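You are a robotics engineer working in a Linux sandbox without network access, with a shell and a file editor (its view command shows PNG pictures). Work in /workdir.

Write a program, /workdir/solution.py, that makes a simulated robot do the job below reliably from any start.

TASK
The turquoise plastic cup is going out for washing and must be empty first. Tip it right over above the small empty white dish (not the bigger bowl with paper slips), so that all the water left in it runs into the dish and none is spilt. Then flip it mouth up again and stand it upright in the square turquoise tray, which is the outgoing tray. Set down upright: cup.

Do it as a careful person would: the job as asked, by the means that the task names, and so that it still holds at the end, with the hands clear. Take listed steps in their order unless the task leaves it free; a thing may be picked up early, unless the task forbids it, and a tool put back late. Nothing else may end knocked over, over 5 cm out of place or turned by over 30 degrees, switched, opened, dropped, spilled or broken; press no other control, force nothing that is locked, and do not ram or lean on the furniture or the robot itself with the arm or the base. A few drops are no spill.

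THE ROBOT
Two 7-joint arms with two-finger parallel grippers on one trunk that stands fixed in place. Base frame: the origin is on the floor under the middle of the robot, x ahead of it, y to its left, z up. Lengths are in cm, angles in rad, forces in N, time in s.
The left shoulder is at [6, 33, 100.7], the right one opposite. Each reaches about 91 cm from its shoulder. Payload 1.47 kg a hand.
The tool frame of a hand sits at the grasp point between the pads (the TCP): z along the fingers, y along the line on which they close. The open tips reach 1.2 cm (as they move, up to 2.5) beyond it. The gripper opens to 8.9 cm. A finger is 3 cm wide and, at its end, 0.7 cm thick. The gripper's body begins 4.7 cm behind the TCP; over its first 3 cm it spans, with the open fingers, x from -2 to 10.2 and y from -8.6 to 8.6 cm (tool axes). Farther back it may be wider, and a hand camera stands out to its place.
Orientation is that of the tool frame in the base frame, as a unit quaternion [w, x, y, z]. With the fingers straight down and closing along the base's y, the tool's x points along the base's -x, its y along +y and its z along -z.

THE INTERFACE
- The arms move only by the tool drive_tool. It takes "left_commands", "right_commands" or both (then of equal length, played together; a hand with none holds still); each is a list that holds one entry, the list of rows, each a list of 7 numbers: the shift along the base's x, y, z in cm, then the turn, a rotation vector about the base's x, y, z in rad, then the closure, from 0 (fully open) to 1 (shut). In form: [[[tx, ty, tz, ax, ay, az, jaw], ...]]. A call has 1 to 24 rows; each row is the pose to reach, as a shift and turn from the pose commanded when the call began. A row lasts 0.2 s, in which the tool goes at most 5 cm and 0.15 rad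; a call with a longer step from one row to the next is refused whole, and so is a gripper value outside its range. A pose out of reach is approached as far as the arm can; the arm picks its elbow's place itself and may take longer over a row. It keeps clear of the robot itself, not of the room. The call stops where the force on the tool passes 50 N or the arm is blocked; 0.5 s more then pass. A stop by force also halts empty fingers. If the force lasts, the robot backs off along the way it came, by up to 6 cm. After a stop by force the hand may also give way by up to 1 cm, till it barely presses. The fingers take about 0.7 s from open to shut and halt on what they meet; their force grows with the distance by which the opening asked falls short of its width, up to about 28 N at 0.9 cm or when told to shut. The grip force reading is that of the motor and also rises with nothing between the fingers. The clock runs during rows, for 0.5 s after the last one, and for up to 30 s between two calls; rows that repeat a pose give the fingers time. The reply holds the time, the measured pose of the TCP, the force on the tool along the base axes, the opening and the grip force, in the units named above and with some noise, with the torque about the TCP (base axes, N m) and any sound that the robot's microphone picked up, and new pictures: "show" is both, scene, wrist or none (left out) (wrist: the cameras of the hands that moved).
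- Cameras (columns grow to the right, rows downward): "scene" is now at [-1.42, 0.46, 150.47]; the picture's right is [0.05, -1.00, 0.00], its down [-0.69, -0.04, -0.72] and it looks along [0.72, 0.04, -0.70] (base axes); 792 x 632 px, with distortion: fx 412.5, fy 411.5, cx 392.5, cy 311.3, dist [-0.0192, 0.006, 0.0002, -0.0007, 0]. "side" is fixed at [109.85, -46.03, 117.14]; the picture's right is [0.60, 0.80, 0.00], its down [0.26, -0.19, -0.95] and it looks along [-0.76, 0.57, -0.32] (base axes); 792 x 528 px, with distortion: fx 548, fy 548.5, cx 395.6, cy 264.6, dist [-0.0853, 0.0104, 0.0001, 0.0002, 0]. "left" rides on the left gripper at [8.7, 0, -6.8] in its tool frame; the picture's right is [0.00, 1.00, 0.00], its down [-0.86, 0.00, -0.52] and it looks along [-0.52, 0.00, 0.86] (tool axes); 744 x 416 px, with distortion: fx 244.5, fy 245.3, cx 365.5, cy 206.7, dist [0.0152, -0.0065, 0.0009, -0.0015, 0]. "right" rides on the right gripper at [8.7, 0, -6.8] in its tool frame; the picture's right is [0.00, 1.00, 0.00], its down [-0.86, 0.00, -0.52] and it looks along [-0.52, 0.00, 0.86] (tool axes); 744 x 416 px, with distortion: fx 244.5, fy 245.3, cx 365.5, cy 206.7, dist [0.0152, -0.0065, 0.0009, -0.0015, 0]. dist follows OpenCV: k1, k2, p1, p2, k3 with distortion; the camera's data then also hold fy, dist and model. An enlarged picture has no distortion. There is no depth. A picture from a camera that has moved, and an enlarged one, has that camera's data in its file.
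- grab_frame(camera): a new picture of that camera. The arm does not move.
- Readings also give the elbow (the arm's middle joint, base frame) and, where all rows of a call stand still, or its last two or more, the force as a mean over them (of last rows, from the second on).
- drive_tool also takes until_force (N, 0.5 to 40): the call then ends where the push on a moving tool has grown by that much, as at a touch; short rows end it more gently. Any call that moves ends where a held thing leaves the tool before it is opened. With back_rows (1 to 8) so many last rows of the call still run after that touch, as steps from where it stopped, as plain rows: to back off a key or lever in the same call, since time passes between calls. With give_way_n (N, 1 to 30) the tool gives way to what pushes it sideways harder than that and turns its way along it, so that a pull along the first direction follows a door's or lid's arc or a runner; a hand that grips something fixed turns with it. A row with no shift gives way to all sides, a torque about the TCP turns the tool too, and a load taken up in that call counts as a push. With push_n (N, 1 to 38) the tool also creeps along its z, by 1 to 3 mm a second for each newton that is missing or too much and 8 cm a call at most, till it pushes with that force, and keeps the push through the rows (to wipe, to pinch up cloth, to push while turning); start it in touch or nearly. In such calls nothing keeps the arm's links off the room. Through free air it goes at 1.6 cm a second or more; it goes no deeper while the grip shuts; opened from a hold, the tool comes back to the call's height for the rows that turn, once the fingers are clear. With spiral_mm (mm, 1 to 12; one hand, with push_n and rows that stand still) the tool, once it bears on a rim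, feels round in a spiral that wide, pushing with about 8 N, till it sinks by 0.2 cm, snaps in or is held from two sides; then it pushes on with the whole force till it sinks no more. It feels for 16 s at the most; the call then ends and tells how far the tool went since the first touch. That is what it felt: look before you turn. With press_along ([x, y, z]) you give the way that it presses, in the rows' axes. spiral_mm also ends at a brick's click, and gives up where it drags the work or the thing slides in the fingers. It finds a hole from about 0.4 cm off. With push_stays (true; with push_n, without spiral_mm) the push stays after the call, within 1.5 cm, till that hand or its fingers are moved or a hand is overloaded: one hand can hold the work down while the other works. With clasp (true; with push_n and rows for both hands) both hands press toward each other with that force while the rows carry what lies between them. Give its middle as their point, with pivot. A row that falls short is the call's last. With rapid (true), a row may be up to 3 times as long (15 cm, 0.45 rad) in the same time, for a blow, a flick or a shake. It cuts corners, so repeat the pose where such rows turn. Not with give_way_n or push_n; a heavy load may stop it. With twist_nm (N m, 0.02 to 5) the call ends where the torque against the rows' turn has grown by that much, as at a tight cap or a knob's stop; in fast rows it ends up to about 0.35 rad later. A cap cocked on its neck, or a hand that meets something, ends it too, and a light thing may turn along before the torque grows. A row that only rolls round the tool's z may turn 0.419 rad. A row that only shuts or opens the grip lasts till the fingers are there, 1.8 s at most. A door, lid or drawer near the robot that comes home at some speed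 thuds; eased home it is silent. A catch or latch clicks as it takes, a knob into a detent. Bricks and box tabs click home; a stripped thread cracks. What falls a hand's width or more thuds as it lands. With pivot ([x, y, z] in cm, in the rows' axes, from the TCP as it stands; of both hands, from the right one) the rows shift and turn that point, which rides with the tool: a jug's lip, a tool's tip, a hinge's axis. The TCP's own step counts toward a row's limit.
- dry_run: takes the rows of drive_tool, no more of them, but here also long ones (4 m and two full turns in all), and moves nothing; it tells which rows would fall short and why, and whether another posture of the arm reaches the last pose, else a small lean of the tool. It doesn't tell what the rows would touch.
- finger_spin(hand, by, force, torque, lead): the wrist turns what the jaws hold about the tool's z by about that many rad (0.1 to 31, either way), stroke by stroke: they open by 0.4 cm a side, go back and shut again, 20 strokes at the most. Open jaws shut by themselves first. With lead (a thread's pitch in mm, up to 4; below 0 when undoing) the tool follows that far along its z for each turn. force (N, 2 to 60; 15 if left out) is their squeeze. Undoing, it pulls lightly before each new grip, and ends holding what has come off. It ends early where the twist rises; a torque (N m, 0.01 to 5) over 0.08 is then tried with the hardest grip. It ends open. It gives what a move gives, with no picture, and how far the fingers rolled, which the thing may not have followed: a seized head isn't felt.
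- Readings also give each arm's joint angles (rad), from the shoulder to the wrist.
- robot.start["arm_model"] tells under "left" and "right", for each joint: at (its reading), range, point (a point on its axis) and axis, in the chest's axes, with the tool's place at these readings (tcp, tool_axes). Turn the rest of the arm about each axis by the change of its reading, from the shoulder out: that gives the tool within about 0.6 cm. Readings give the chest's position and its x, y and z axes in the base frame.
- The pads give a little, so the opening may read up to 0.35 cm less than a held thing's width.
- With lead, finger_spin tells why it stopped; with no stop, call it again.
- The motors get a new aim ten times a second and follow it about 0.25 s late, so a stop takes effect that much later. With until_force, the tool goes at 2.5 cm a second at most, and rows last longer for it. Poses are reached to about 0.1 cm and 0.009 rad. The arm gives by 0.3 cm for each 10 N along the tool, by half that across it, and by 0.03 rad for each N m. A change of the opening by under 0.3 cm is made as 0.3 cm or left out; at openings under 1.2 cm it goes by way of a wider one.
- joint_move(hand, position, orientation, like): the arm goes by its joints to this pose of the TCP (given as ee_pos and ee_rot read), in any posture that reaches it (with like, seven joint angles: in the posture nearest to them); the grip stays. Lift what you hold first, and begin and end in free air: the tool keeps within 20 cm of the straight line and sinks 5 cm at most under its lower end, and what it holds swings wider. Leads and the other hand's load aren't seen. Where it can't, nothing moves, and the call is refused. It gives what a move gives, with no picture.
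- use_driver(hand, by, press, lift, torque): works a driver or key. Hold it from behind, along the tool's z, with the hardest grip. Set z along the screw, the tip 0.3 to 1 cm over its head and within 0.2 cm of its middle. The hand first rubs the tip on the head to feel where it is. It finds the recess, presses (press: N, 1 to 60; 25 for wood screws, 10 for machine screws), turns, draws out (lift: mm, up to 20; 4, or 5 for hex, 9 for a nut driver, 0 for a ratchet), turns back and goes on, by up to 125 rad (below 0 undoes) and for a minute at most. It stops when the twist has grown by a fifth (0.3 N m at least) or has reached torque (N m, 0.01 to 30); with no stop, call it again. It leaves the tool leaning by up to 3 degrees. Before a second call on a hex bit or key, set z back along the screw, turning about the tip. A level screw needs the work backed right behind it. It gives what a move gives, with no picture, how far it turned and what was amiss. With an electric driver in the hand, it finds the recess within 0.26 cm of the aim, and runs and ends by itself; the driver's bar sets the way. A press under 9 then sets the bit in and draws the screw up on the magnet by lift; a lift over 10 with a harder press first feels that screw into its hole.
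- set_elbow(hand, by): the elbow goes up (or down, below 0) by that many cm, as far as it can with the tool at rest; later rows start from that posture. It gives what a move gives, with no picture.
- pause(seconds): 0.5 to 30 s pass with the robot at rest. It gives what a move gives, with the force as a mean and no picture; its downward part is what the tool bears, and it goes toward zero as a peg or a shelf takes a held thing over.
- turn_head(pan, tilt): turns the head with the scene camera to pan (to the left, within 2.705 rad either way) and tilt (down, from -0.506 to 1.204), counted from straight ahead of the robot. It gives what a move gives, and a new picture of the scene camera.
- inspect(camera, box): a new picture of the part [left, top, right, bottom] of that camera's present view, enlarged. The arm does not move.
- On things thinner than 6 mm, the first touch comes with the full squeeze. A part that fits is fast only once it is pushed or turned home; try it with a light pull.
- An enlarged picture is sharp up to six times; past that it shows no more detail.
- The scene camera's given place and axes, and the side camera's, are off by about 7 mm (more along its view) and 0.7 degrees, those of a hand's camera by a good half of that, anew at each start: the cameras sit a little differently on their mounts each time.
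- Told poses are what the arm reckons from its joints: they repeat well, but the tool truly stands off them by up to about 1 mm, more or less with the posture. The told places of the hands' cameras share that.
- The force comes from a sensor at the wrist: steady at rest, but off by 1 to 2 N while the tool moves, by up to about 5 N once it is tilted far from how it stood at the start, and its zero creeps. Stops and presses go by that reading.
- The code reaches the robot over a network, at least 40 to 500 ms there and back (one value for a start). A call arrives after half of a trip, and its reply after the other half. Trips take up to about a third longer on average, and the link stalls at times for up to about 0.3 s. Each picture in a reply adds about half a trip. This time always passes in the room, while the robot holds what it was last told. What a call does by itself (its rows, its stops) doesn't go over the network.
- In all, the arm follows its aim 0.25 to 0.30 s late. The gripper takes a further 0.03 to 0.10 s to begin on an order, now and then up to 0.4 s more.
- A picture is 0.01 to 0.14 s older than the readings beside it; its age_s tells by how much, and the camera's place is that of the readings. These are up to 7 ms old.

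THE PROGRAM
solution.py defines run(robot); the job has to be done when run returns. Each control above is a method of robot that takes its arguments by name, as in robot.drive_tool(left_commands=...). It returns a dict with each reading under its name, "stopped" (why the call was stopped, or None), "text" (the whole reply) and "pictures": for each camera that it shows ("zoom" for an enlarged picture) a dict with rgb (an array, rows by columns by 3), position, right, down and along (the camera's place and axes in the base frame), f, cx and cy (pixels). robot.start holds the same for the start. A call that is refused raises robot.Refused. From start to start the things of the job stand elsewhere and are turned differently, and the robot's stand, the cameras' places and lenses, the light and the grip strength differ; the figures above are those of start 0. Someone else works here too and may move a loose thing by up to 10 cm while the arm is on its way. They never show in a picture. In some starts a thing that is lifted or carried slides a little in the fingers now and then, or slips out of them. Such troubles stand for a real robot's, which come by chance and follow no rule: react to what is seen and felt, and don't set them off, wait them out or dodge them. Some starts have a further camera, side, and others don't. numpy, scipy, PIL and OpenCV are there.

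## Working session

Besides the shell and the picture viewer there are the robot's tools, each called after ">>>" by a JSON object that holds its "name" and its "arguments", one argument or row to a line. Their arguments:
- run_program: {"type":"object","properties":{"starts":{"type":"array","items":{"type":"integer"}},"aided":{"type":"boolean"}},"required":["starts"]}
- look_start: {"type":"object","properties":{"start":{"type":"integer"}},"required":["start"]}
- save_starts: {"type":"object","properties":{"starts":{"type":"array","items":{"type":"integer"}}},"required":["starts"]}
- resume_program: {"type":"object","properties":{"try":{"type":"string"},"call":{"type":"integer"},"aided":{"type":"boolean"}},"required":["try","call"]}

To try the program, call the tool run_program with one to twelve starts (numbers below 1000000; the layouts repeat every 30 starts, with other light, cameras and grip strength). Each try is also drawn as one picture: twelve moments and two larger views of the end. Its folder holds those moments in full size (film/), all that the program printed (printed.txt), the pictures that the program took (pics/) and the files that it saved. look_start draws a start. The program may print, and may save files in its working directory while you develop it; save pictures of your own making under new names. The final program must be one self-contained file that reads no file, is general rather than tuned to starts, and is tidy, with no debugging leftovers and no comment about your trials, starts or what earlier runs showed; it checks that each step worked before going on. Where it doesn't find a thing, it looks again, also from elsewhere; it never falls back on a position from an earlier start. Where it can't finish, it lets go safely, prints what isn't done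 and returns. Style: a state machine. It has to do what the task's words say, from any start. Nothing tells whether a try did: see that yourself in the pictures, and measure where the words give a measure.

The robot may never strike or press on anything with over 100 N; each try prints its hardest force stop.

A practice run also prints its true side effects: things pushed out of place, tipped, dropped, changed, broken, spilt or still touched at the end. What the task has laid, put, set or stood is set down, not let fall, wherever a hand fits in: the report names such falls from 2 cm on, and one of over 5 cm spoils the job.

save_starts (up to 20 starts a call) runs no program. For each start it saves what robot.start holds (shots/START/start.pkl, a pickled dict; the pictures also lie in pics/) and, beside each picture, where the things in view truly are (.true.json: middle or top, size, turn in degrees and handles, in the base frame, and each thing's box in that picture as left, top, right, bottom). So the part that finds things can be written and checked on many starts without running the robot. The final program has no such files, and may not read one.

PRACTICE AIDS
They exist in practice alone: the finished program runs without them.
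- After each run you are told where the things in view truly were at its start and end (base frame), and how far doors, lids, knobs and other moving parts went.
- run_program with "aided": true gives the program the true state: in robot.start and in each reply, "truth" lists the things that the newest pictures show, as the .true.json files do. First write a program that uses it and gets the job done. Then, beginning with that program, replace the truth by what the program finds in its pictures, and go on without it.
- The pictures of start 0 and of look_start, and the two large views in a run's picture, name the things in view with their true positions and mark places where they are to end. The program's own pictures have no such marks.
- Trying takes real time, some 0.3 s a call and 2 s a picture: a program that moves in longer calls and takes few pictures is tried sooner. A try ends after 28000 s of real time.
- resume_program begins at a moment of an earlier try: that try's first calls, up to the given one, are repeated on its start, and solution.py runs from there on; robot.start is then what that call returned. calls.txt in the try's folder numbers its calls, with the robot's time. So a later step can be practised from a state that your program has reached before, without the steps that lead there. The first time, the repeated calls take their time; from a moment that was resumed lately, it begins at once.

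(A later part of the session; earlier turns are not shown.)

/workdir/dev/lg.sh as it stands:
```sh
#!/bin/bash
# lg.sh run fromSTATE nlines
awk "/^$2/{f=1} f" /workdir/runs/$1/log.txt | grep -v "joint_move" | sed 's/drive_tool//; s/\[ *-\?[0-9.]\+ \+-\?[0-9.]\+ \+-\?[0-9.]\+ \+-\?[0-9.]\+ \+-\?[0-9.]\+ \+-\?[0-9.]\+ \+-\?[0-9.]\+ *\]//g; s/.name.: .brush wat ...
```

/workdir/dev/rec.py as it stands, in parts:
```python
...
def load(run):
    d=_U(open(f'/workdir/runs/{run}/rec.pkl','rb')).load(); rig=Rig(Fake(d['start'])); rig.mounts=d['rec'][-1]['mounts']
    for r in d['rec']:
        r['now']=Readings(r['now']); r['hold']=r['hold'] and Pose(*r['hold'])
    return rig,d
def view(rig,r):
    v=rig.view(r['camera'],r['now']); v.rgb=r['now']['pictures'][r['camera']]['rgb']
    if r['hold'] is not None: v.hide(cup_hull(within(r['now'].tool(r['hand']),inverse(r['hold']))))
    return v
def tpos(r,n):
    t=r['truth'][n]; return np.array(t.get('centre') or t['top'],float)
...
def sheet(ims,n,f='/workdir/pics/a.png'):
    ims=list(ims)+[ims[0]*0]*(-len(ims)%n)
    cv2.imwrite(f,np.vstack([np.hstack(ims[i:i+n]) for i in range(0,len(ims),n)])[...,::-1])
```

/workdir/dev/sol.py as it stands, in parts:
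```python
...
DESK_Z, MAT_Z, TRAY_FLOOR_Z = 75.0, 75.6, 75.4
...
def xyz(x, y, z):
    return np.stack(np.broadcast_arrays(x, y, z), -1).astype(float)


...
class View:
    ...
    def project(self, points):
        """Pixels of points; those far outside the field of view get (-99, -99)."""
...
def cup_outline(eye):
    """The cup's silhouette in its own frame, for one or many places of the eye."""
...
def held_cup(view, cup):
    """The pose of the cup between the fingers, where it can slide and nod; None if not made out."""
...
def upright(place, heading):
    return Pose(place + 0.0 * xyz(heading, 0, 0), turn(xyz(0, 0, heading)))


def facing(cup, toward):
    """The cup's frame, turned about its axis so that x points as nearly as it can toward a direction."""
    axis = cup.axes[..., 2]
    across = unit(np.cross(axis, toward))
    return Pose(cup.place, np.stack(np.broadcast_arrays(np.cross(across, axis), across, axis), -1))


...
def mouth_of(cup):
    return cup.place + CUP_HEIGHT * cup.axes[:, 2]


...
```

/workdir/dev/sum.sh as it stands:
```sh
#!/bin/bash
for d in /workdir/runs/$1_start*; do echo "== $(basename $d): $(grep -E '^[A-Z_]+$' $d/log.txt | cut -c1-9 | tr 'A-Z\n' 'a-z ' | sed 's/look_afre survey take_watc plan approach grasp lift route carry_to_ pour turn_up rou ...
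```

>>> {"name": "run_program", "arguments": {
  "starts": [61,62,64,65,66,67,68,71,75,77,80,83],
  "aided": true
}}

```text
start 61: the program ran to its end; ended at 100 s after 49 calls; force stops 0; side effects: none; picture: runs/019_start61/film.png
truly, at the start (base frame, cm): brush water cup middle [50.0, 17.8, 79.9], turned 27.0 degrees; white sorting dish middle [63.9, 3.0, 77.4], turned -175.0 degrees; scrap tray top [77.0, -13.9, 75.4], turned -110.0 degrees; purple tasselled tag middle [61.0, 40.5, 83.2], turned -90.0 degrees; teal album cover middle [58.0, 44.2, 81.8], turned to -0.0 degrees (shut 0.0, open 150.0); pocket album page middle [61.1, 40.0, 80.7], turned to 0.0 degrees (shut 0.0, open 120.0); winter mini album middle [61.6, 43.3, 82.1], turned -90.0 degrees; lilac vellum scrap middle [53.6, 39.3, 75.6], its own corners [[51.5, 41.3, 75.6], [52.9, 38.4, 75.6], [55.5, 36.7, 75.6], [54.4, 40.7, 75.6]], 100% lying open; blue album back cover middle [65.7, 36.8, 81.4], turned to 0.0 degrees (shut 0.0, open 120.0); pale blue album page middle [64.4, 39.6, 81.3], turned to 0.0 degrees (shut 0.0, open 120.0); thick yarn strands middle [66.1, 44.5, 84.8], turned to -0.0 degrees (shut 0.0, open 170.0); silver yarn wrap middle [68.0, 43.9, 86.0], turned to 0.0 degrees (shut 0.0, open 170.0); round album tag middle [60.6, 47.9, 80.2], turned to 0.0 degrees (shut 0.0, open 150.0); long yarn tassel middle [68.1, 43.3, 83.0], turned to -0.0 degrees (shut 0.0, open 190.0); upper yarn knot middle [69.0, 45.6, 86.0], turned to 0.0 degrees (shut 0.0, open 190.0)
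truly, at the end (base frame, cm): brush water cup middle [76.8, -13.9, 79.7], turned -8.0 degrees; white sorting dish middle [63.9, 3.0, 77.4], turned -175.0 degrees; scrap tray top [77.0, -13.9, 75.4], turned -110.0 degrees; purple tasselled tag middle [61.0, 40.5, 83.2], turned -90.0 degrees; teal album cover middle [58.0, 44.2, 81.8], turned to -0.0 degrees (shut 0.0, open 150.0); winter mini album middle [61.6, 43.3, 82.1], turned -90.0 degrees; pocket album page middle [61.1, 40.0, 80.7], turned to 0.0 degrees (shut 0.0, open 120.0)
truly, parts that move: teal album cover turns from 0 (shut) to 150 (open) degrees: -0 at the start, -0 to -0 on the way, -0 at the end; pocket album page turns from 0 (shut) to 120 (open) degrees: 0 at the start, 0 to 0 on the way, 0 at the end; blue album back cover turns from 0 (shut) to 120 (open) degrees: 0 at the start, 0 to 0 on the way, 0 at the end; pale blue album page turns from 0 (shut) to 120 (open) degrees: 0 at the start, 0 to 0 on the way, 0 at the end; thick yarn strands turns from 0 (shut) to 170 (open) degrees: -0 at the start, -0 to -0 on the way, -0 at the end; silver yarn wrap turns from 0 (shut) to 170 (open) degrees: 0 at the start, 0 to 0 on the way, 0 at the end; round album tag turns from 0 (shut) to 150 (open) degrees: 0 at the start, 0 to 0 on the way, 0 at the end; long yarn tassel turns from 0 (shut) to 190 (open) degrees: -0 at the start, -0 to -0 on the way, -0 at the end
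Done: the cup is empty and stands in the tray.

start 62: the program ran to its end; ended at 182 s after 82 calls; force stops 0; side effects: none; picture: runs/019_start62/film.png
truly, at the start (base frame, cm): brush water cup middle [80.6, 18.0, 79.9], turned -114.0 degrees; white sorting dish middle [64.9, 14.3, 77.4], turned -33.0 degrees; scrap tray top [57.1, -16.2, 75.4], turned -7.0 degrees; scrap tray middle [57.1, -16.2, 76.5], turned -7.0 degrees
truly, at the end (base frame, cm): brush water cup middle [57.2, -16.3, 79.7], turned 179.0 degrees; white sorting dish middle [64.9, 14.3, 77.4], turned -33.0 degrees; scrap tray top [57.1, -16.2, 75.4], turned -7.0 degrees
truly, parts that move: blue album back cover turns from 0 (shut) to 120 (open) degrees: 0 at the start, 0 to 0 on the way, 0 at the end; pale blue album page turns from 0 (shut) to 120 (open) degrees: 0 at the start, 0 to 0 on the way, 0 at the end; pocket album page turns from 0 (shut) to 120 (open) degrees: 0 at the start, 0 to 0 on the way, 0 at the end; silver yarn wrap turns from 0 (shut) to 170 (open) degrees: 0 at the start, 0 to 0 on the way, 0 at the end; thick yarn strands turns from 0 (shut) to 170 (open) degrees: -0 at the start, -0 to -0 on the way, -0 at the end; teal album cover turns from 0 (shut) to 150 (open) degrees: -0 at the start, -0 to -0 on the way, -0 at the end; long yarn tassel turns from 0 (shut) to 190 (open) degrees: -0 at the start, -0 to -0 on the way, -0 at the end; upper yarn knot turns from 0 (shut) to 190 (open) degrees: 0 at the start, 0 to 0 on the way, 0 at the end
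grasp: the cup is not between the fingers
Done: the cup is empty and stands in the tray.

start 64: the program ran to its end; ended at 308 s after 157 calls; force stops 0; side effects: none; picture: runs/019_start64/film.png
truly, at the start (base frame, cm): brush water cup middle [60.1, 19.8, 79.9], turned -26.0 degrees; white sorting dish middle [77.8, 24.2, 77.4], turned -114.0 degrees; scrap tray top [56.7, -14.5, 75.4], turned 143.0 degrees; scrap tray middle [56.7, -14.5, 76.5], turned 143.0 degrees
truly, at the end (base frame, cm): brush water cup middle [56.8, -14.5, 79.7], turned 92.0 degrees; white sorting dish middle [77.8, 24.2, 77.4], turned -114.0 degrees; scrap tray top [56.7, -14.5, 75.4], turned 143.0 degrees
truly, parts that move: blue album back cover turns from 0 (shut) to 120 (open) degrees: 0 at the start, 0 to 0 on the way, 0 at the end; pale blue album page turns from 0 (shut) to 120 (open) degrees: 0 at the start, 0 to 0 on the way, 0 at the end; pocket album page turns from 0 (shut) to 120 (open) degrees: 0 at the start, 0 to 0 on the way, 0 at the end; silver yarn wrap turns from 0 (shut) to 170 (open) degrees: 0 at the start, 0 to 0 on the way, 0 at the end; thick yarn strands turns from 0 (shut) to 170 (open) degrees: -0 at the start, -0 to -0 on the way, -0 at the end; teal album cover turns from 0 (shut) to 150 (open) degrees: -0 at the start, -0 to -0 on the way, -0 at the end; long yarn tassel turns from 0 (shut) to 190 (open) degrees: -0 at the start, -0 to -0 on the way, -0 at the end; upper yarn knot turns from 0 (shut) to 190 (open) degrees: 0 at the start, 0 to 0 on the way, 0 at the end
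carry_to_tray: stopped in row 9 (left hand): the held thing left the tool; the commanded pose is now the measured one
recover: the cup has left the fingers
Done: the cup is empty and stands in the tray.

start 65: the program ran to its end; ended at 115 s after 52 calls; force stops 0; side effects: none; picture: runs/019_start65/film.png
truly, at the start (base frame, cm): brush water cup middle [55.0, 2.5, 79.9], turned 136.0 degrees; white sorting dish middle [74.4, 3.1, 77.4], turned 36.0 degrees; scrap tray top [58.3, -29.1, 75.4], turned 65.0 degrees
truly, at the end (base frame, cm): brush water cup middle [58.5, -29.1, 79.7], turned 114.0 degrees; white sorting dish middle [74.4, 3.1, 77.4], turned 36.0 degrees; scrap tray top [58.3, -29.1, 75.4], turned 65.0 degrees; teal album cover middle [63.0, 39.2, 81.8], turned to -0.0 degrees (shut 0.0, open 150.0)
truly, parts that move: blue album back cover turns from 0 (shut) to 120 (open) degrees: 0 at the start, 0 to 0 on the way, 0 at the end; pale blue album page turns from 0 (shut) to 120 (open) degrees: 0 at the start, 0 to 0 on the way, 0 at the end; pocket album page turns from 0 (shut) to 120 (open) degrees: 0 at the start, 0 to 0 on the way, 0 at the end; silver yarn wrap turns from 0 (shut) to 170 (open) degrees: 0 at the start, 0 to 0 on the way, 0 at the end; thick yarn strands turns from 0 (shut) to 170 (open) degrees: -0 at the start, -0 to -0 on the way, -0 at the end; teal album cover turns from 0 (shut) to 150 (open) degrees: -0 at the start, -0 to -0 on the way, -0 at the end; upper yarn knot turns from 0 (shut) to 190 (open) degrees: 0 at the start, 0 to 0 on the way, 0 at the end; long yarn tassel turns from 0 (shut) to 190 (open) degrees: -0 at the start, -0 to -0 on the way, -0 at the end
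Done: the cup is empty and stands in the tray.

start 66: the program ran to its end; ended at 158 s after 76 calls; force stops 0; side effects: none; picture: runs/019_start66/film.png
truly, at the start (base frame, cm): brush water cup middle [63.1, 11.1, 79.9], turned 19.0 degrees; white sorting dish middle [84.8, 30.1, 77.4], turned 121.0 degrees; scrap tray top [64.6, -12.4, 75.4], turned -92.0 degrees
truly, at the end (base frame, cm): brush water cup middle [64.5, -12.5, 79.7], turned 7.0 degrees; white sorting dish middle [84.8, 30.1, 77.4], turned 121.0 degrees; scrap tray top [64.6, -12.4, 75.4], turned -92.0 degrees
truly, parts that move: blue album back cover turns from 0 (shut) to 120 (open) degrees: 0 at the start, 0 to 0 on the way, 0 at the end; pocket album page turns from 0 (shut) to 120 (open) degrees: 0 at the start, 0 to 0 on the way, 0 at the end; pale blue album page turns from 0 (shut) to 120 (open) degrees: 0 at the start, 0 to 0 on the way, 0 at the end; teal album cover turns from 0 (shut) to 150 (open) degrees: -0 at the start, -0 to -0 on the way, -0 at the end; silver yarn wrap turns from 0 (shut) to 170 (open) degrees: 0 at the start, 0 to 0 on the way, 0 at the end; thick yarn strands turns from 0 (shut) to 170 (open) degrees: -0 at the start, -0 to -0 on the way, -0 at the end; long yarn tassel turns from 0 (shut) to 190 (open) degrees: -0 at the start, -0 to -0 on the way, -0 at the end; upper yarn knot turns from 0 (shut) to 190 (open) degrees: 0 at the start, 0 to 0 on the way, 0 at the end
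Done: the cup is empty and stands in the tray.

start 67: the program ran to its end; ended at 123 s after 49 calls; force stops 0; side effects: none; picture: runs/019_start67/film.png
truly, at the start (base frame, cm): brush water cup middle [68.9, 9.2, 79.9], turned -21.0 degrees; white sorting dish middle [63.9, 24.2, 77.4], turned -26.0 degrees; scrap tray top [82.5, -10.4, 75.4], turned -167.0 degrees
truly, at the end (base frame, cm): brush water cup middle [82.6, -10.3, 79.7], turned -43.0 degrees; white sorting dish middle [63.9, 24.2, 77.4], turned -26.0 degrees; scrap tray top [82.5, -10.4, 75.4], turned -167.0 degrees
truly, parts that move: blue album back cover turns from 0 (shut) to 120 (open) degrees: 0 at the start, 0 to 0 on the way, 0 at the end; pale blue album page turns from 0 (shut) to 120 (open) degrees: 0 at the start, 0 to 0 on the way, 0 at the end; pocket album page turns from 0 (shut) to 120 (open) degrees: 0 at the start, 0 to 0 on the way, 0 at the end; silver yarn wrap turns from 0 (shut) to 170 (open) degrees: 0 at the start, 0 to 0 on the way, 0 at the end; thick yarn strands turns from 0 (shut) to 170 (open) degrees: -0 at the start, -0 to -0 on the way, -0 at the end; teal album cover turns from 0 (shut) to 150 (open) degrees: -0 at the start, -0 to -0 on the way, -0 at the end; long yarn tassel turns from 0 (shut) to 190 (open) degrees: -0 at the start, -0 to -0 on the way, -0 at the end; upper yarn knot turns from 0 (shut) to 190 (open) degrees: 0 at the start, 0 to 0 on the way, 0 at the end
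Done: the cup is empty and stands in the tray.

start 68: the program ran to its end; ended at 169 s after 78 calls; force stops 0; side effects: none; picture: runs/019_start68/film.png
truly, at the start (base frame, cm): brush water cup middle [67.5, 7.4, 79.9], turned 137.0 degrees; white sorting dish middle [85.4, 24.1, 77.4], turned 160.0 degrees; scrap tray top [65.5, -26.6, 75.4], turned -13.0 degrees; scrap tray middle [65.5, -26.6, 76.5], turned -13.0 degrees
truly, at the end (base frame, cm): brush water cup middle [65.5, -26.3, 79.7], turned 112.0 degrees; white sorting dish middle [85.4, 24.1, 77.4], turned 160.0 degrees; scrap tray top [65.5, -26.6, 75.4], turned -13.0 degrees
truly, parts that move: blue album back cover turns from 0 (shut) to 120 (open) degrees: 0 at the start, 0 to 0 on the way, 0 at the end; pocket album page turns from 0 (shut) to 120 (open) degrees: 0 at the start, 0 to 0 on the way, 0 at the end; pale blue album page turns from 0 (shut) to 120 (open) degrees: 0 at the start, 0 to 0 on the way, 0 at the end; teal album cover turns from 0 (shut) to 150 (open) degrees: -0 at the start, -0 to -0 on the way, -0 at the end; silver yarn wrap turns from 0 (shut) to 170 (open) degrees: 0 at the start, 0 to 0 on the way, 0 at the end; thick yarn strands turns from 0 (shut) to 170 (open) degrees: -0 at the start, -0 to -0 on the way, -0 at the end; long yarn tassel turns from 0 (shut) to 190 (open) degrees: -0 at the start, -0 to -0 on the way, -0 at the end; upper yarn knot turns from 0 (shut) to 190 (open) degrees: 0 at the start, 0 to 0 on the way, 0 at the end
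Done: the cup is empty and stands in the tray.

start 71: the program ran to its end; ended at 157 s after 74 calls; force stops 0; side effects: none; picture: runs/019_start71/film.png
truly, at the start (base frame, cm): brush water cup middle [73.4, 7.0, 79.9], turned 112.0 degrees; white sorting dish middle [76.9, 26.9, 77.4], turned -85.0 degrees; scrap tray top [61.5, -10.5, 75.4], turned -78.0 degrees; purple tasselled tag middle [61.0, 45.5, 83.2], turned -90.0 degrees; lilac vellum scrap middle [53.6, 44.3, 75.6], its own corners [[51.5, 46.3, 75.6], [52.9, 43.4, 75.6], [55.5, 41.7, 75.6], [54.4, 45.7, 75.6]], 100% lying open; pocket album page middle [61.1, 45.0, 80.7], turned to 0.0 degrees (shut 0.0, open 120.0); teal album cover middle [58.0, 49.2, 81.8], turned to -0.0 degrees (shut 0.0, open 150.0); winter mini album middle [61.6, 48.3, 82.1], turned -90.0 degrees; blue album back cover middle [65.7, 41.8, 81.4], turned to 0.0 degrees (shut 0.0, open 120.0); pale blue album page middle [64.4, 44.6, 81.3], turned to 0.0 degrees (shut 0.0, open 120.0); thick yarn strands middle [66.1, 49.5, 84.8], turned to -0.0 degrees (shut 0.0, open 170.0); silver yarn wrap middle [68.0, 48.9, 86.0], turned to 0.0 degrees (shut 0.0, open 170.0); long yarn tassel middle [68.1, 48.3, 83.0], turned to -0.0 degrees (shut 0.0, open 190.0); round album tag middle [60.6, 52.9, 80.2], turned to 0.0 degrees (shut 0.0, open 150.0); upper yarn knot middle [69.0, 50.6, 86.0], turned to 0.0 degrees (shut 0.0, open 190.0)
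truly, at the end (base frame, cm): brush water cup middle [61.3, -10.3, 79.7], turned 114.0 degrees; white sorting dish middle [76.9, 26.9, 77.4], turned -85.0 degrees; scrap tray top [61.5, -10.5, 75.4], turned -78.0 degrees; button middle [58.0, -41.0, 79.9], slid to -0.0 (shut 0.0, open 0.2); purple tasselled tag middle [61.0, 45.5, 83.2], turned -90.0 degrees; teal album cover middle [58.0, 49.2, 81.8], turned to -0.0 degrees (shut 0.0, open 150.0)
truly, parts that move: pocket album page turns from 0 (shut) to 120 (open) degrees: 0 at the start, 0 to 0 on the way, 0 at the end; teal album cover turns from 0 (shut) to 150 (open) degrees: -0 at the start, -0 to -0 on the way, -0 at the end; blue album back cover turns from 0 (shut) to 120 (open) degrees: 0 at the start, 0 to 0 on the way, 0 at the end; pale blue album page turns from 0 (shut) to 120 (open) degrees: 0 at the start, 0 to 0 on the way, 0 at the end; thick yarn strands turns from 0 (shut) to 170 (open) degrees: -0 at the start, -0 to -0 on the way, -0 at the end; silver yarn wrap turns from 0 (shut) to 170 (open) degrees: 0 at the start, 0 to 0 on the way, 0 at the end; long yarn tassel turns from 0 (shut) to 190 (open) degrees: -0 at the start, -0 to -0 on the way, -0 at the end; round album tag turns from 0 (shut) to 150 (open) degrees: 0 at the start, 0 to 0 on the way, 0 at the end
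grasp: the cup is not between the fingers
Done: the cup is empty and stands in the tray.

start 75: the program ran to its end; ended at 202 s after 98 calls; force stops 0; side effects: none; picture: runs/019_start75/film.png
truly, at the start (base frame, cm): brush water cup middle [34.2, 0.0, 79.9], turned 39.0 degrees; white sorting dish middle [36.7, 19.6, 77.4], turned -120.0 degrees; scrap tray top [74.0, -18.6, 75.4], turned -94.0 degrees; purple tasselled tag middle [41.0, 35.5, 83.2], turned -90.0 degrees; blue album back cover middle [45.7, 31.8, 81.4], turned to 0.0 degrees (shut 0.0, open 120.0); silver yarn wrap middle [48.0, 38.9, 86.0], turned to 0.0 degrees (shut 0.0, open 170.0); pocket album page middle [41.1, 35.0, 80.7], turned to 0.0 degrees (shut 0.0, open 120.0); pale blue album page middle [44.4, 34.7, 81.3], turned to 0.0 degrees (shut 0.0, open 120.0); thick yarn strands middle [46.1, 39.5, 84.8], turned to -0.0 degrees (shut 0.0, open 170.0); winter mini album middle [41.6, 38.3, 82.1], turned -90.0 degrees; teal album cover middle [38.0, 39.2, 81.8], turned to -0.0 degrees (shut 0.0, open 150.0); upper yarn knot middle [49.0, 40.6, 86.0], turned to 0.0 degrees (shut 0.0, open 190.0); long yarn tassel middle [48.1, 38.3, 83.0], turned to -0.0 degrees (shut 0.0, open 190.0); lilac vellum scrap middle [33.6, 34.3, 75.6], its own corners [[31.5, 36.3, 75.6], [32.9, 33.4, 75.6], [35.5, 31.7, 75.6], [34.4, 35.7, 75.6]], 100% lying open; sheer ribbon end middle [50.9, 41.6, 83.5], its own corners [[50.8, 41.4, 85.6], [52.0, 42.1, 81.8], [50.9, 41.7, 81.5], [49.8, 41.2, 85.2]], 20% lying open; round album tag middle [40.6, 42.9, 80.2], turned to 0.0 degrees (shut 0.0, open 150.0)
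truly, at the end (base frame, cm): brush water cup middle [74.3, -18.6, 79.7], turned -10.0 degrees; white sorting dish middle [36.7, 19.6, 77.4], turned -120.0 degrees; scrap tray top [74.0, -18.6, 75.4], turned -94.0 degrees; silver yarn wrap middle [48.0, 38.9, 86.0], turned to 0.0 degrees (shut 0.0, open 170.0); thick yarn strands middle [46.1, 39.5, 84.8], turned to -0.0 degrees (shut 0.0, open 170.0); upper yarn knot middle [49.0, 40.6, 86.0], turned to 0.0 degrees (shut 0.0, open 190.0); purple tasselled tag middle [41.0, 35.5, 83.2], turned -90.0 degrees; teal album cover middle [38.0, 39.2, 81.8], turned to -0.0 degrees (shut 0.0, open 150.0); winter mini album middle [41.6, 38.3, 82.1], turned -90.0 degrees; long yarn tassel middle [48.1, 38.3, 83.0], turned to -0.0 degrees (shut 0.0, open 190.0); pale blue album page middle [44.4, 34.7, 81.3], turned to 0.0 degrees (shut 0.0, open 120.0); blue album back cover middle [45.7, 31.8, 81.4], turned to 0.0 degrees (shut 0.0, open 120.0); pocket album page middle [41.1, 35.0, 80.7], turned to 0.0 degrees (shut 0.0, open 120.0); sheer ribbon end middle [50.9, 41.6, 83.5], its own corners [[50.8, 41.4, 85.6], [52.0, 42.1, 81.8], [50.9, 41.7, 81.5], [49.8, 41.2, 85.2]], 20% lying open; round album tag middle [40.6, 42.9, 80.2], turned to 0.0 degrees (shut 0.0, open 150.0); lilac vellum scrap middle [33.6, 34.3, 75.6], its own corners [[31.5, 36.3, 75.6], [32.9, 33.4, 75.6], [35.5, 31.7, 75.6], [34.4, 35.7, 75.6]], 100% lying open
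truly, parts that move: blue album back cover turns from 0 (shut) to 120 (open) degrees: 0 at the start, 0 to 0 on the way, 0 at the end; silver yarn wrap turns from 0 (shut) to 170 (open) degrees: 0 at the start, 0 to 0 on the way, 0 at the end; pocket album page turns from 0 (shut) to 120 (open) degrees: 0 at the start, 0 to 0 on the way, 0 at the end; pale blue album page turns from 0 (shut) to 120 (open) degrees: 0 at the start, 0 to 0 on the way, 0 at the end; thick yarn strands turns from 0 (shut) to 170 (open) degrees: -0 at the start, -0 to -0 on the way, -0 at the end; teal album cover turns from 0 (shut) to 150 (open) degrees: -0 at the start, -0 to -0 on the way, -0 at the end; upper yarn knot turns from 0 (shut) to 190 (open) degrees: 0 at the start, 0 to 0 on the way, 0 at the end; long yarn tassel turns from 0 (shut) to 190 (open) degrees: -0 at the start, -0 to -0 on the way, -0 at the end
carry_to_tray: stopped in row 11 (right hand): the held thing left the tool; the commanded pose is now the measured one
recover: the cup has left the fingers
Done: the cup is empty and stands in the tray.

start 77: the program ran to its end; ended at 127 s after 64 calls; force stops 0; side effects: none; picture: runs/019_start77/film.png
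truly, at the start (base frame, cm): brush water cup middle [68.1, -2.6, 79.9], turned -178.0 degrees; white sorting dish middle [60.4, 22.5, 77.4], turned -80.0 degrees; scrap tray top [54.1, -22.5, 75.4], turned 23.0 degrees; scrap tray middle [54.1, -22.5, 76.5], turned 23.0 degrees
truly, at the end (base frame, cm): brush water cup middle [53.9, -22.6, 79.7], turned 144.0 degrees; white sorting dish middle [60.4, 22.5, 77.4], turned -80.0 degrees; scrap tray top [54.1, -22.5, 75.4], turned 23.0 degrees; teal album cover middle [63.0, 39.2, 81.8], turned to -0.0 degrees (shut 0.0, open 150.0)
truly, parts that move: blue album back cover turns from 0 (shut) to 120 (open) degrees: 0 at the start, 0 to 0 on the way, 0 at the end; pale blue album page turns from 0 (shut) to 120 (open) degrees: 0 at the start, 0 to 0 on the way, 0 at the end; pocket album page turns from 0 (shut) to 120 (open) degrees: 0 at the start, 0 to 0 on the way, 0 at the end; silver yarn wrap turns from 0 (shut) to 170 (open) degrees: 0 at the start, 0 to 0 on the way, 0 at the end; thick yarn strands turns from 0 (shut) to 170 (open) degrees: -0 at the start, -0 to -0 on the way, -0 at the end; teal album cover turns from 0 (shut) to 150 (open) degrees: -0 at the start, -0 to -0 on the way, -0 at the end; upper yarn knot turns from 0 (shut) to 190 (open) degrees: 0 at the start, 0 to 0 on the way, 0 at the end; long yarn tassel turns from 0 (shut) to 190 (open) degrees: -0 at the start, -0 to -0 on the way, -0 at the end
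Done: the cup is empty and stands in the tray.

start 80: the program ran to its end; ended at 145 s after 68 calls; force stops 0; side effects: none; picture: runs/019_start80/film.png
truly, at the start (base frame, cm): brush water cup middle [56.3, 18.7, 79.9], turned 63.0 degrees; white sorting dish middle [85.8, 19.0, 77.4], turned 64.0 degrees; scrap tray top [60.1, -14.9, 75.4], turned -155.0 degrees; purple tasselled tag middle [61.0, 40.5, 83.2], turned -90.0 degrees; teal album cover middle [58.0, 44.2, 81.8], turned to -0.0 degrees (shut 0.0, open 150.0); winter mini album middle [61.6, 43.3, 82.1], turned -90.0 degrees; lilac vellum scrap middle [53.6, 39.3, 75.6], its own corners [[51.5, 41.3, 75.6], [52.9, 38.4, 75.6], [55.5, 36.7, 75.6], [54.4, 40.7, 75.6]], 100% lying open; pocket album page middle [61.1, 40.0, 80.7], turned to 0.0 degrees (shut 0.0, open 120.0); pale blue album page middle [64.4, 39.6, 81.3], turned to 0.0 degrees (shut 0.0, open 120.0); blue album back cover middle [65.7, 36.8, 81.4], turned to 0.0 degrees (shut 0.0, open 120.0); thick yarn strands middle [66.1, 44.5, 84.8], turned to -0.0 degrees (shut 0.0, open 170.0); silver yarn wrap middle [68.0, 43.9, 86.0], turned to 0.0 degrees (shut 0.0, open 170.0); round album tag middle [60.6, 47.9, 80.2], turned to 0.0 degrees (shut 0.0, open 150.0); scrap tray middle [60.1, -14.9, 76.5], turned -155.0 degrees; upper yarn knot middle [69.0, 45.6, 86.0], turned to 0.0 degrees (shut 0.0, open 190.0); long yarn tassel middle [68.1, 43.3, 83.0], turned to -0.0 degrees (shut 0.0, open 190.0)
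truly, at the end (base frame, cm): brush water cup middle [59.8, -15.0, 79.7], turned 10.0 degrees; white sorting dish middle [85.8, 19.0, 77.4], turned 64.0 degrees; scrap tray top [60.1, -14.9, 75.4], turned -155.0 degrees; purple tasselled tag middle [61.0, 40.5, 83.2], turned -90.0 degrees; teal album cover middle [58.0, 44.2, 81.8], turned to -0.0 degrees (shut 0.0, open 150.0); winter mini album middle [61.6, 43.3, 82.1], turned -90.0 degrees; pocket album page middle [61.1, 40.0, 80.7], turned to 0.0 degrees (shut 0.0, open 120.0)
truly, parts that move: teal album cover turns from 0 (shut) to 150 (open) degrees: -0 at the start, -0 to -0 on the way, -0 at the end; pocket album page turns from 0 (shut) to 120 (open) degrees: 0 at the start, 0 to 0 on the way, 0 at the end; pale blue album page turns from 0 (shut) to 120 (open) degrees: 0 at the start, 0 to 0 on the way, 0 at the end; blue album back cover turns from 0 (shut) to 120 (open) degrees: 0 at the start, 0 to 0 on the way, 0 at the end; thick yarn strands turns from 0 (shut) to 170 (open) degrees: -0 at the start, -0 to -0 on the way, -0 at the end; silver yarn wrap turns from 0 (shut) to 170 (open) degrees: 0 at the start, 0 to 0 on the way, 0 at the end; round album tag turns from 0 (shut) to 150 (open) degrees: 0 at the start, 0 to 0 on the way, 0 at the end; upper yarn knot turns from 0 (shut) to 190 (open) degrees: 0 at the start, 0 to 0 on the way, 0 at the end
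Done: the cup is empty and stands in the tray.

start 83: the program ran to its end; ended at 137 s after 59 calls; force stops 0; side effects: none; picture: runs/019_start83/film.png
truly, at the start (base frame, cm): brush water cup middle [76.8, 9.0, 79.9], turned 103.0 degrees; white sorting dish middle [84.5, 23.9, 77.4], turned -43.0 degrees; scrap tray top [69.8, -21.1, 75.4], turned -51.0 degrees
truly, at the end (base frame, cm): brush water cup middle [69.7, -21.2, 79.7], turned 85.0 degrees; white sorting dish middle [84.5, 23.9, 77.4], turned -43.0 degrees; scrap tray top [69.8, -21.1, 75.4], turned -51.0 degrees; teal album cover middle [62.9, 39.2, 81.8], turned to -0.0 degrees (shut 0.0, open 150.0)
truly, parts that move: blue album back cover turns from 0 (shut) to 120 (open) degrees: 0 at the start, 0 to 0 on the way, 0 at the end; pale blue album page turns from 0 (shut) to 120 (open) degrees: 0 at the start, 0 to 0 on the way, 0 at the end; pocket album page turns from 0 (shut) to 120 (open) degrees: 0 at the start, 0 to 0 on the way, 0 at the end; silver yarn wrap turns from 0 (shut) to 170 (open) degrees: 0 at the start, 0 to 0 on the way, 0 at the end; thick yarn strands turns from 0 (shut) to 170 (open) degrees: -0 at the start, -0 to -0 on the way, -0 at the end; teal album cover turns from 0 (shut) to 150 (open) degrees: -0 at the start, -0 to -0 on the way, -0 at the end; upper yarn knot turns from 0 (shut) to 190 (open) degrees: 0 at the start, 0 to 0 on the way, 0 at the end; long yarn tassel turns from 0 (shut) to 190 (open) degrees: -0 at the start, -0 to -0 on the way, -0 at the end
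Done: the cup is empty and stands in the tray.
```

```bash
cd /workdir && dev/sum.sh 019 150 0 | cut -c1-420; for s in 61 62 64 65 66 67 68 71 75 77 80 83; do echo "-- $s"; grep -E "FAKE|moved ([1-9]|None)|moved [0-9.]+ .*moved ([1-9]|None)" runs/019_start$s/log.txt | cut -c1-200; done
```

```text
== 019_start61: PLAIN 
== 019_start62: look_afre survey take_watc plan approach grasp recover look_afre survey take_watc plan approach grasp lift route carry_to_ route carry_to_ pour turn_up route carry_to_ set_down release check finish 
== 019_start64: look_afre survey take_watc plan approach start_ove plan approach grasp lift route lift route regrip set_down release check plan approach grasp lift route lift route carry_to_ pour turn_up route regrip set_down release check plan approach start_ove plan approach grasp lift route carry_to_ recover recover look_afre survey take_watc plan approach grasp right_up route carry_to_ set_down release check fini
== 019_start65: look_afre survey take_watc plan approach grasp lift route carry_to_ route carry_to_ pour turn_up route carry_to_ set_down release check finish 
== 019_start66: look_afre survey take_watc plan approach grasp lift route regrip set_down release check plan approach grasp lift route carry_to_ pour turn_up route carry_to_ set_down release check finish 
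== 019_start67: PLAIN 
== 019_start68: look_afre survey take_watc plan approach grasp lift route regrip set_down release check plan approach grasp lift route carry_to_ pour turn_up route carry_to_ set_down release check finish 
== 019_start71: look_afre survey take_watc plan approach grasp recover PLAIN 
== 019_start75: look_afre survey take_watc plan approach grasp lift route lift route carry_to_ pour turn_up route carry_to_ recover recover look_afre survey take_watc plan approach start_ove plan approach grasp lift route carry_to_ set_down release check finish 
== 019_start77: look_afre survey take_watc plan approach start_ove plan approach grasp lift route carry_to_ pour turn_up route carry_to_ set_down release check finish 
== 019_start80: look_afre survey take_watc plan approach start_ove plan approach grasp lift route carry_to_ route carry_to_ pour turn_up route carry_to_ route carry_to_ set_down release check finish 
== 019_start83: look_afre survey take_watc plan approach start_ove plan approach grasp lift route carry_to_ pour turn_up route carry_to_ set_down release check finish 
-- 61
   !! FAKE ('tray', 'approach', 1) [-0.55  4.62  0.  ]
   locate ['right', 'left'] cup moved 0.79 at [49.85 17.7 ] err [-0.15 -0.1 ]; dish moved 0.02 at [63.58  3.04] err [-0.32  0.04]; tray moved 1.34 at [ 77.83 -18.75] err [ 0.83 -4.85];
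   locate ['right', 'left', 'scene'] tray moved 4.59 at [ 77.36 -14.18] err [ 0.36 -0.28];
   locate ['right'] cup moved 1.04 at [ 76.68 -14.23] err [-0.12 -0.33]; tray moved 0.48 at [ 76.98 -13.97] err [-0.02 -0.07];
-- 62
   !! FAKE ('cup', 'approach', 2) [-1.04  6.5   0.  ]
-- 64
   !! FAKE ('cup', 'approach', 1) [0.48 5.92 0.  ]
   locate ['left', 'right', 'scene'] cup moved 6.11 at [60.07 19.83] err [-0.03  0.03];
   locate ['left'] cup moved 1.10 at [60.39 -1.34] err [-0.41 -0.24]; tray moved 0.38 at [ 56.55 -14.86] err [-0.15 -0.36];
   locate ['left', 'right', 'scene'] cup moved 9.51 at [63.85  7.51] err [0.05 0.11];
-- 65
   !! FAKE ('dish', 'carry_to_dish', 0) [ 2.39 -5.23  0.  ]
   locate ['left', 'right', 'scene'] dish moved 5.51 at [74.27  3.19] err [-0.13  0.09];
-- 66
   !! FAKE ('dish', 'lift', 0) [4.38 7.98 0.  ]
   locate ['left', 'right', 'scene'] dish moved 9.23 at [84.73 30.16] err [-0.07  0.06];
   locate ['left', 'right', 'scene'] dish moved None at [85.06 30.36] err [0.26 0.26];
-- 67
   !! FAKE ('tray', 'pour', 0) [-2.02  3.    0.  ]
   locate ['right', 'left', 'scene'] tray moved 3.52 at [ 82.85 -10.68] err [ 0.35 -0.28];
-- 68
   !! FAKE ('dish', 'approach', 1) [9.27 1.98 0.  ]
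   locate ['right', 'left', 'scene'] dish moved 9.66 at [85.25 23.84] err [-0.15 -0.26];
   locate ['left'] cup moved 0.33 at [66.2  -0.93] err [0.3  0.27]; dish moved 1.33 at [85.57 24.26] err [0.17 0.16]; tray moved 0.39 at [ 65.92 -26.36] err [0.42 0.24];
   locate ['left', 'right', 'scene'] dish moved None at [85.72 24.46] err [0.32 0.36];
   locate ['left', 'right', 'scene'] tray moved None at [ 65.73 -26.45] err [0.23 0.15];
   locate ['left'] cup moved 1.17 at [ 65.4 -26.6] err [-0.1 -0.3]; tray moved 0.98 at [ 65.43 -26.7 ] err [-0.07 -0.1 ];
-- 71
   !! FAKE ('cup', 'approach', 2) [1.64 6.04 0.  ]
-- 75
   !! FAKE ('tray', 'carry_to_tray', 0) [ 1.44 -4.48  0.  ]
   locate ['right', 'left', 'scene'] dish moved None at [36.51 19.66] err [-0.19  0.06];
   locate ['right', 'left', 'scene'] cup moved 6.79 at [67.53 -1.56] err [0.13 0.14];
-- 77
   !! FAKE ('cup', 'approach', 1) [6.36 0.05 0.  ]
   locate ['right', 'left', 'scene'] cup moved 6.48 at [68.23 -2.47] err [0.13 0.13];
-- 80
   !! FAKE ('tray', 'carry_to_tray', 0) [-0.58 -3.06  0.  ]
   locate ['left', 'right', 'scene'] cup moved 0.91 at [56.35 18.76] err [0.05 0.06]; dish moved 1.57 at [86.62 19.53] err [0.82 0.53]; tray moved 0.05 at [ 60.39 -12.12] err [0.29 2.78];
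   locate ['left', 'right', 'scene'] dish moved 1.62 at [85.13 18.79] err [-0.67 -0.21];
   locate ['left', 'right', 'scene'] tray moved 3.00 at [ 60.1  -15.03] err [ 0.   -0.13];
   locate ['left'] cup moved 1.01 at [ 59.77 -15.07] err [-0.03 -0.07]; tray moved 0.97 at [ 59.86 -14.77] err [-0.24  0.13];
-- 83
   !! FAKE ('cup', 'approach', 0) [-0.44  6.49  0.  ]
   locate ['left', 'right', 'scene'] cup moved 6.62 at [77.07  9.01] err [0.27 0.01]; dish moved 0.65 at [84.57 23.9 ] err [ 0.07 -0.  ]; tray moved 0.13 at [ 69.74 -21.31] err [-0.06 -0.21];
   locate ['left', 'right', 'scene'] dish moved None at [84.74 23.98] err [0.24 0.08];
   locate ['left', 'right', 'scene'] tray moved None at [ 69.78 -21.39] err [-0.02 -0.29];
```

```bash
cd /workdir && grep -vE "joint_move" runs/019_start64/log.txt | sed 's/drive_tool//; s/\[ *-\?[0-9.]\+ \+-\?[0-9.]\+ \+-\?[0-9.]\+ \+-\?[0-9.]\+ \+-\?[0-9.]\+ \+-\?[0-9.]\+ \+-\?[0-9.]\+ *\]//g' | grep -E "^[A-Z]|locate|way|hold|places" | cut -c1-190 | sed -n 8,95p; echo; dev/lg.sh 019_start75 RECOVER 30 230 | grep -E "^[A-Z]|locate|places"
```

```text
APPROACH
   locate ['left', 'right'] cup moved 0.30 at [59.54 13.75] err [-0.56 -6.05]; dish moved 0.37 at [77.65 24.13] err [-0.15 -0.07]; tray moved 0.01 at [ 56.57 -14.7 ] err [-0.13 -0.2 ];
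   locate ['left', 'right', 'scene'] cup moved 6.11 at [60.07 19.83] err [-0.03  0.03];
START_OVER
PLAN
   way left cpu 1.8 cost 8.94 pitch 36 grasp_heading 40 pour_heading 47 put_heading -13 side 1.0 aim [0.  1.3] aside [0. 0. 0.] entry  before 
APPROACH
   locate ['left', 'right'] cup moved 0.20 at [59.99 19.81] err [-0.11  0.01]; dish moved 0.23 at [77.58 24.19] err [-0.22 -0.01]; tray moved 0.00 at [ 56.57 -14.71] err [-0.13 -0.21];
   locate ['left'] cup moved 0.04 at [60.01 19.82] err [-0.09  0.02];
GRASP
LIFT
ROUTE
   locate ['left'] dish moved 0.09 at [77.57 24.22] err [-0.23  0.02];
   hold [-0.02 -0.05  5.89] pitch 28.0 err [-0.34 -0.18  0.03] {'yaw': -26.0, 'tilt': 1, 'foot_top_z': [80.4, 89.0]}
   way left cpu 0.4 cost 8.94 pitch 36 grasp_heading 40 pour_heading 47 put_heading -13 side 1.0 aim [0.  1.3] aside [0. 0. 0.] entry  before 
LIFT
ROUTE
   locate ['left'] dish moved 0.06 at [77.57 24.24] err [-0.23  0.04];
   hold [-0.05 -0.06  5.87] pitch 27.1 err [-0.32 -0.2   0.06] {'yaw': -26.0, 'tilt': 8, 'foot_top_z': [79.8, 89.5]}
REGRIP
   way left cpu 1.8 cost 0.22 pitch 27 put_heading -2 before 
SET_DOWN
RELEASE
CHECK
   locate ['left'] cup moved 1.10 at [60.39 -1.34] err [-0.41 -0.24]; tray moved 0.38 at [ 56.55 -14.86] err [-0.15 -0.36];
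PLAN
   way left cpu 1.5 cost 7.98 pitch 36 grasp_heading -2 pour_heading 47 put_heading -13 side 1.0 aim [1.3 1.3] aside [0. 0. 0.] entry  before 
APPROACH
   locate ['left'] cup moved 0.50 at [60.51 -1.18] err [-0.29 -0.08]; dish moved 0.11 at [77.61 24.27] err [-0.19  0.07]; tray moved 0.38 at [ 56.54 -14.71] err [-0.16 -0.21];
   locate ['left'] cup moved 0.19 at [60.58 -1.15] err [-0.22 -0.05];
GRASP
LIFT
ROUTE
   locate ['left'] dish moved 0.17 at [77.64 24.21] err [-0.16  0.01];
   hold [-0.13  0.03  5.91] pitch 27.4 err [-0.33  0.06 -0.  ] {'yaw': -70.0, 'tilt': 1, 'foot_top_z': [80.4, 89.1]}
   way left cpu 0.3 cost 7.98 pitch 36 grasp_heading -2 pour_heading 47 put_heading -13 side 1.0 aim [1.3 1.3] aside [0. 0. 0.] entry  before 
LIFT
ROUTE
   locate ['left'] dish moved 0.12 at [77.69 24.21] err [-0.11  0.01];
   hold [-0.12  0.02  5.84] pitch 27.0 err [-0.41  0.04  0.06] {'yaw': -70.0, 'tilt': 8, 'foot_top_z': [79.8, 89.5]}
   way left cpu 0.4 cost 7.41 pitch 27 pour_heading 43 put_heading -17 side 1.0 aim [0.  1.3] aside [0. 0. 0.] before 
CARRY_TO_DISH
   locate ['left', 'right'] dish moved 0.13 at [77.72 24.17] err [-0.08 -0.03];
   hold [-0.34 -0.06  5.85] pitch 27.2 err [-0.19 -0.06 -0.  ] {'yaw': -28.0, 'tilt': 7, 'foot_top_z': [80.2, 89.8]}
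POUR
TURN_UP
   way left cpu 0.1 cost 5.99 pitch 27 pour_heading 43 side 1.0 aim [0.  1.3] aside [ -4.97 -12.01   0.  ]
ROUTE
   locate ['left', 'right'] tray moved 0.10 at [ 56.52 -14.68] err [-0.18 -0.18];
   hold [-0.78 -0.05  4.44] pitch 26.7 err [ 0.04  0.05 -0.12] {'yaw': -33.0, 'tilt': 1, 'foot_top_z': [81.1, 89.9]}
   way left cpu 0.4 cost 5.99 pitch 27 pour_heading 43 side 1.0 aim [0.  1.3] aside [ -4.97 -12.01   0.  ]
REGRIP
   way left cpu 3.0 cost 0.40 pitch 27 put_heading 2 before 
SET_DOWN
RELEASE
CHECK
   locate ['left'] cup moved 0.75 at [60.04 -1.33] err [ 0.14 -0.33]; tray moved 0.61 at [ 56.53 -14.92] err [-0.17 -0.42];
PLAN
   way left cpu 3.9 cost 0.40 pitch 15 grasp_heading -2 put_heading -13 entry  before 
APPROACH
   locate ['left'] cup moved 0.43 at [59.97 -1.17] err [ 0.07 -0.17]; dish moved 0.18 at [77.71 24.24] err [-0.09  0.04]; tray moved 0.33 at [ 56.54 -14.79] err [-0.16 -0.29];
   locate ['left', 'right', 'scene'] cup moved 9.51 at [63.85  7.51] err [0.05 0.11];
START_OVER
PLAN
   way left cpu 4.1 cost 0.45 pitch 15 grasp_heading 18 put_heading -13 entry  before 
APPROACH
   locate ['left', 'right'] cup moved 0.21 at [63.77  7.52] err [-0.03  0.12]; dish moved 0.17 at [77.65 24.27] err [-0.15  0.07]; tray moved 0.10 at [ 56.55 -14.75] err [-0.15 -0.25];
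   locate ['left'] cup moved 0.01 at [63.77  7.52] err [-0.03  0.12];
GRASP
LIFT
ROUTE
   locate ['left', 'right'] tray moved 0.08 at [ 56.52 -14.75] err [-0.18 -0.25];
   hold [-0.36  0.01  6.38] pitch 13.3 err [-0.05 -0.01  0.04] {'yaw': -75.0, 'tilt': 1, 'foot_top_z': [80.3, 88.9]}
   way left cpu 0.5 cost 0.47 pitch 13 put_heading -17 before 
CARRY_TO_TRAY
RECOVER
RECOVER
LOOK_AFRESH
SURVEY
   places tray [-0.18 -0.29] cup [ 0.08 -0.22] dish [-0.13 -0.26] cup axis [-0.9  -0.42  0.15] {'name': 'brush water cup', 'centre': [65.1, -6.0, 78.7], 'size': [7.2, 7.0, 8.5], 'yaw': 93.0,
TAKE_WATCH
   places tray [-0.18 -0.29] cup [ 0.08 -0.22] dish [-0.13 -0.26] cup axis [-0.9  -0.42  0.15] {'name': 'brush water cup', 'centre': [65.1, -6.0, 78.7], 'size': [7.2, 7.0, 8.5], 'yaw': 93.0,
PLAN
   way left cpu 2.7 cost 1.31 pitch 15 level_heading -61 put_heading -85 entry  before 
APPROACH
   locate ['left'] cup moved 0.31 at [69.06 -4.38] err [ 0.12 -0.09]; dish moved 0.16 at [77.73 23.97] err [-0.07 -0.23]; tray moved 0.20 at [ 56.58 -14.73] err [-0.12 -0.23];
   locate ['left'] cup moved 0.14 at [69.02 -4.34] err [ 0.09 -0.06];
GRASP

RECOVER
RECOVER
LOOK_AFRESH
SURVEY
   places tray [ 0.18 -0.22] cup [ 0.06 -0.17] dish [-0.04  0.05] cup axis [0. 0. 1.] {'centre': [65.7, -8.1, 79.9], 'yaw': 5.0, 'tilt': 0, 'foot_top_z': [75.6, 84.1]} {'left': array([-0.3 ,  0.24,  0.17,  0.  ]), 'right': array([
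TAKE_WATCH
   places tray [ 0.18 -0.22] cup [ 0.06 -0.17] dish [-0.04  0.05] cup axis [0. 0. 1.] {'centre': [65.7, -8.1, 79.9], 'yaw': 5.0, 'tilt': 0, 'foot_top_z': [75.6, 84.1]} {('left', 'tray'): array([-0.52,  0.12]), ('left', 'dish'): ar
PLAN
APPROACH
   locate ['right', 'left'] cup moved 0.39 at [65.75 -8.11] err [ 0.05 -0.01]; dish moved 0.02 at [36.66 19.65] err [-0.04  0.05]; tray moved 0.45 at [ 74.12 -18.65] err [ 0.12 -0.05];
   locate ['right', 'left', 'scene'] cup moved 6.79 at [67.53 -1.56] err [0.13 0.14];
START_OVER
PLAN
APPROACH
   locate ['right', 'left'] cup moved 0.06 at [67.52 -1.54] err [0.12 0.16]; dish moved 0.02 at [36.67 19.66] err [-0.03  0.06]; tray moved 0.22 at [ 74.07 -18.57] err [0.07 0.03];
   locate ['right'] cup moved 0.08 at [67.55 -1.55] err [0.15 0.15];
GRASP
LIFT
```

```bash
cd /workdir/dev && cat > t39.py <<'EOF'
from rec import *
ims=[]; rows=[]
for run in sorted(glob.glob('/workdir/runs/01[1289]_start*')+glob.glob('/workdir/runs/00[789]_start*')):
    run=run.split('/')[-1]; rig,d=load(run); R=d['rec']
    for i,r in enumerate(R):
        if r['state']=='grasp' and r['camera']==r['hand'] and r['truth']['cup'].get('tilt')==0:
            tool=r['now'].tool(r['hand']); pitch=np.degrees(np.arcsin(-tool.axes[2,2]))
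            e=facing(upright(xyz(*tpos(r,'cup')[:2],MAT_Z),0.0),tool.axes[:,2]); v=rig.view(r['camera'],r['now']); v.rgb=r['now']['pictures'][r['camera']]['rgb']; f=held_cup(v,e)
            nod=np.degrees(np.arcsin(f.axes[:,2]@e.axes[:,0])); rows.append((round(pitch),nod,*((mouth_of(f)-mouth_of(e))@e.axes)))
            if pitch>25 and len(ims)<4:
                im=cv2.resize(v.rgb,None,fx=2,fy=2,interpolation=cv2.INTER_CUBIC)
                for q,col in((e,(255,0,0)),(f,(255,255,0))):
                    sh=cup_outline((v.eye-q.place)@q.axes)
                    for u in v.project(q.place+sh.points@q.axes.T)[sh.counts]: cv2.circle(im,tuple(((u+0.5)*2).round().astype(int)),3,col,-1)
                ims.append(im[300:832,430:1030]); print(run,pitch,nod)
rows=np.array(rows)
for p in np.unique(rows[:,0]): a=rows[rows[:,0]==p,1:]; print(p,len(a),a.mean(0),a.std(0))
sheet(ims,2)
EOF
python3 t39.py
```

```text
008_start2 27.813030005640584 5.7705733097206915
008_start2 27.826960338323026 3.8275598643188693
008_start2 27.84778252267956 5.501253770259366
008_start2 27.805700434758524 4.124675363232304
15.0 81 [1.4  0.17 0.02 0.09] [0.77 0.11 0.13 0.14]
21.0 6 [2.64 0.07 0.08 0.11] [0.51 0.14 0.01 0.05]
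28.0 16 [ 5.04  0.29 -0.17  0.12] [1.2  0.09 0.1  0.06]
36.0 2 [ 7.33  0.21  0.01 -0.04] [0.14 0.02 0.04 0.01]
```

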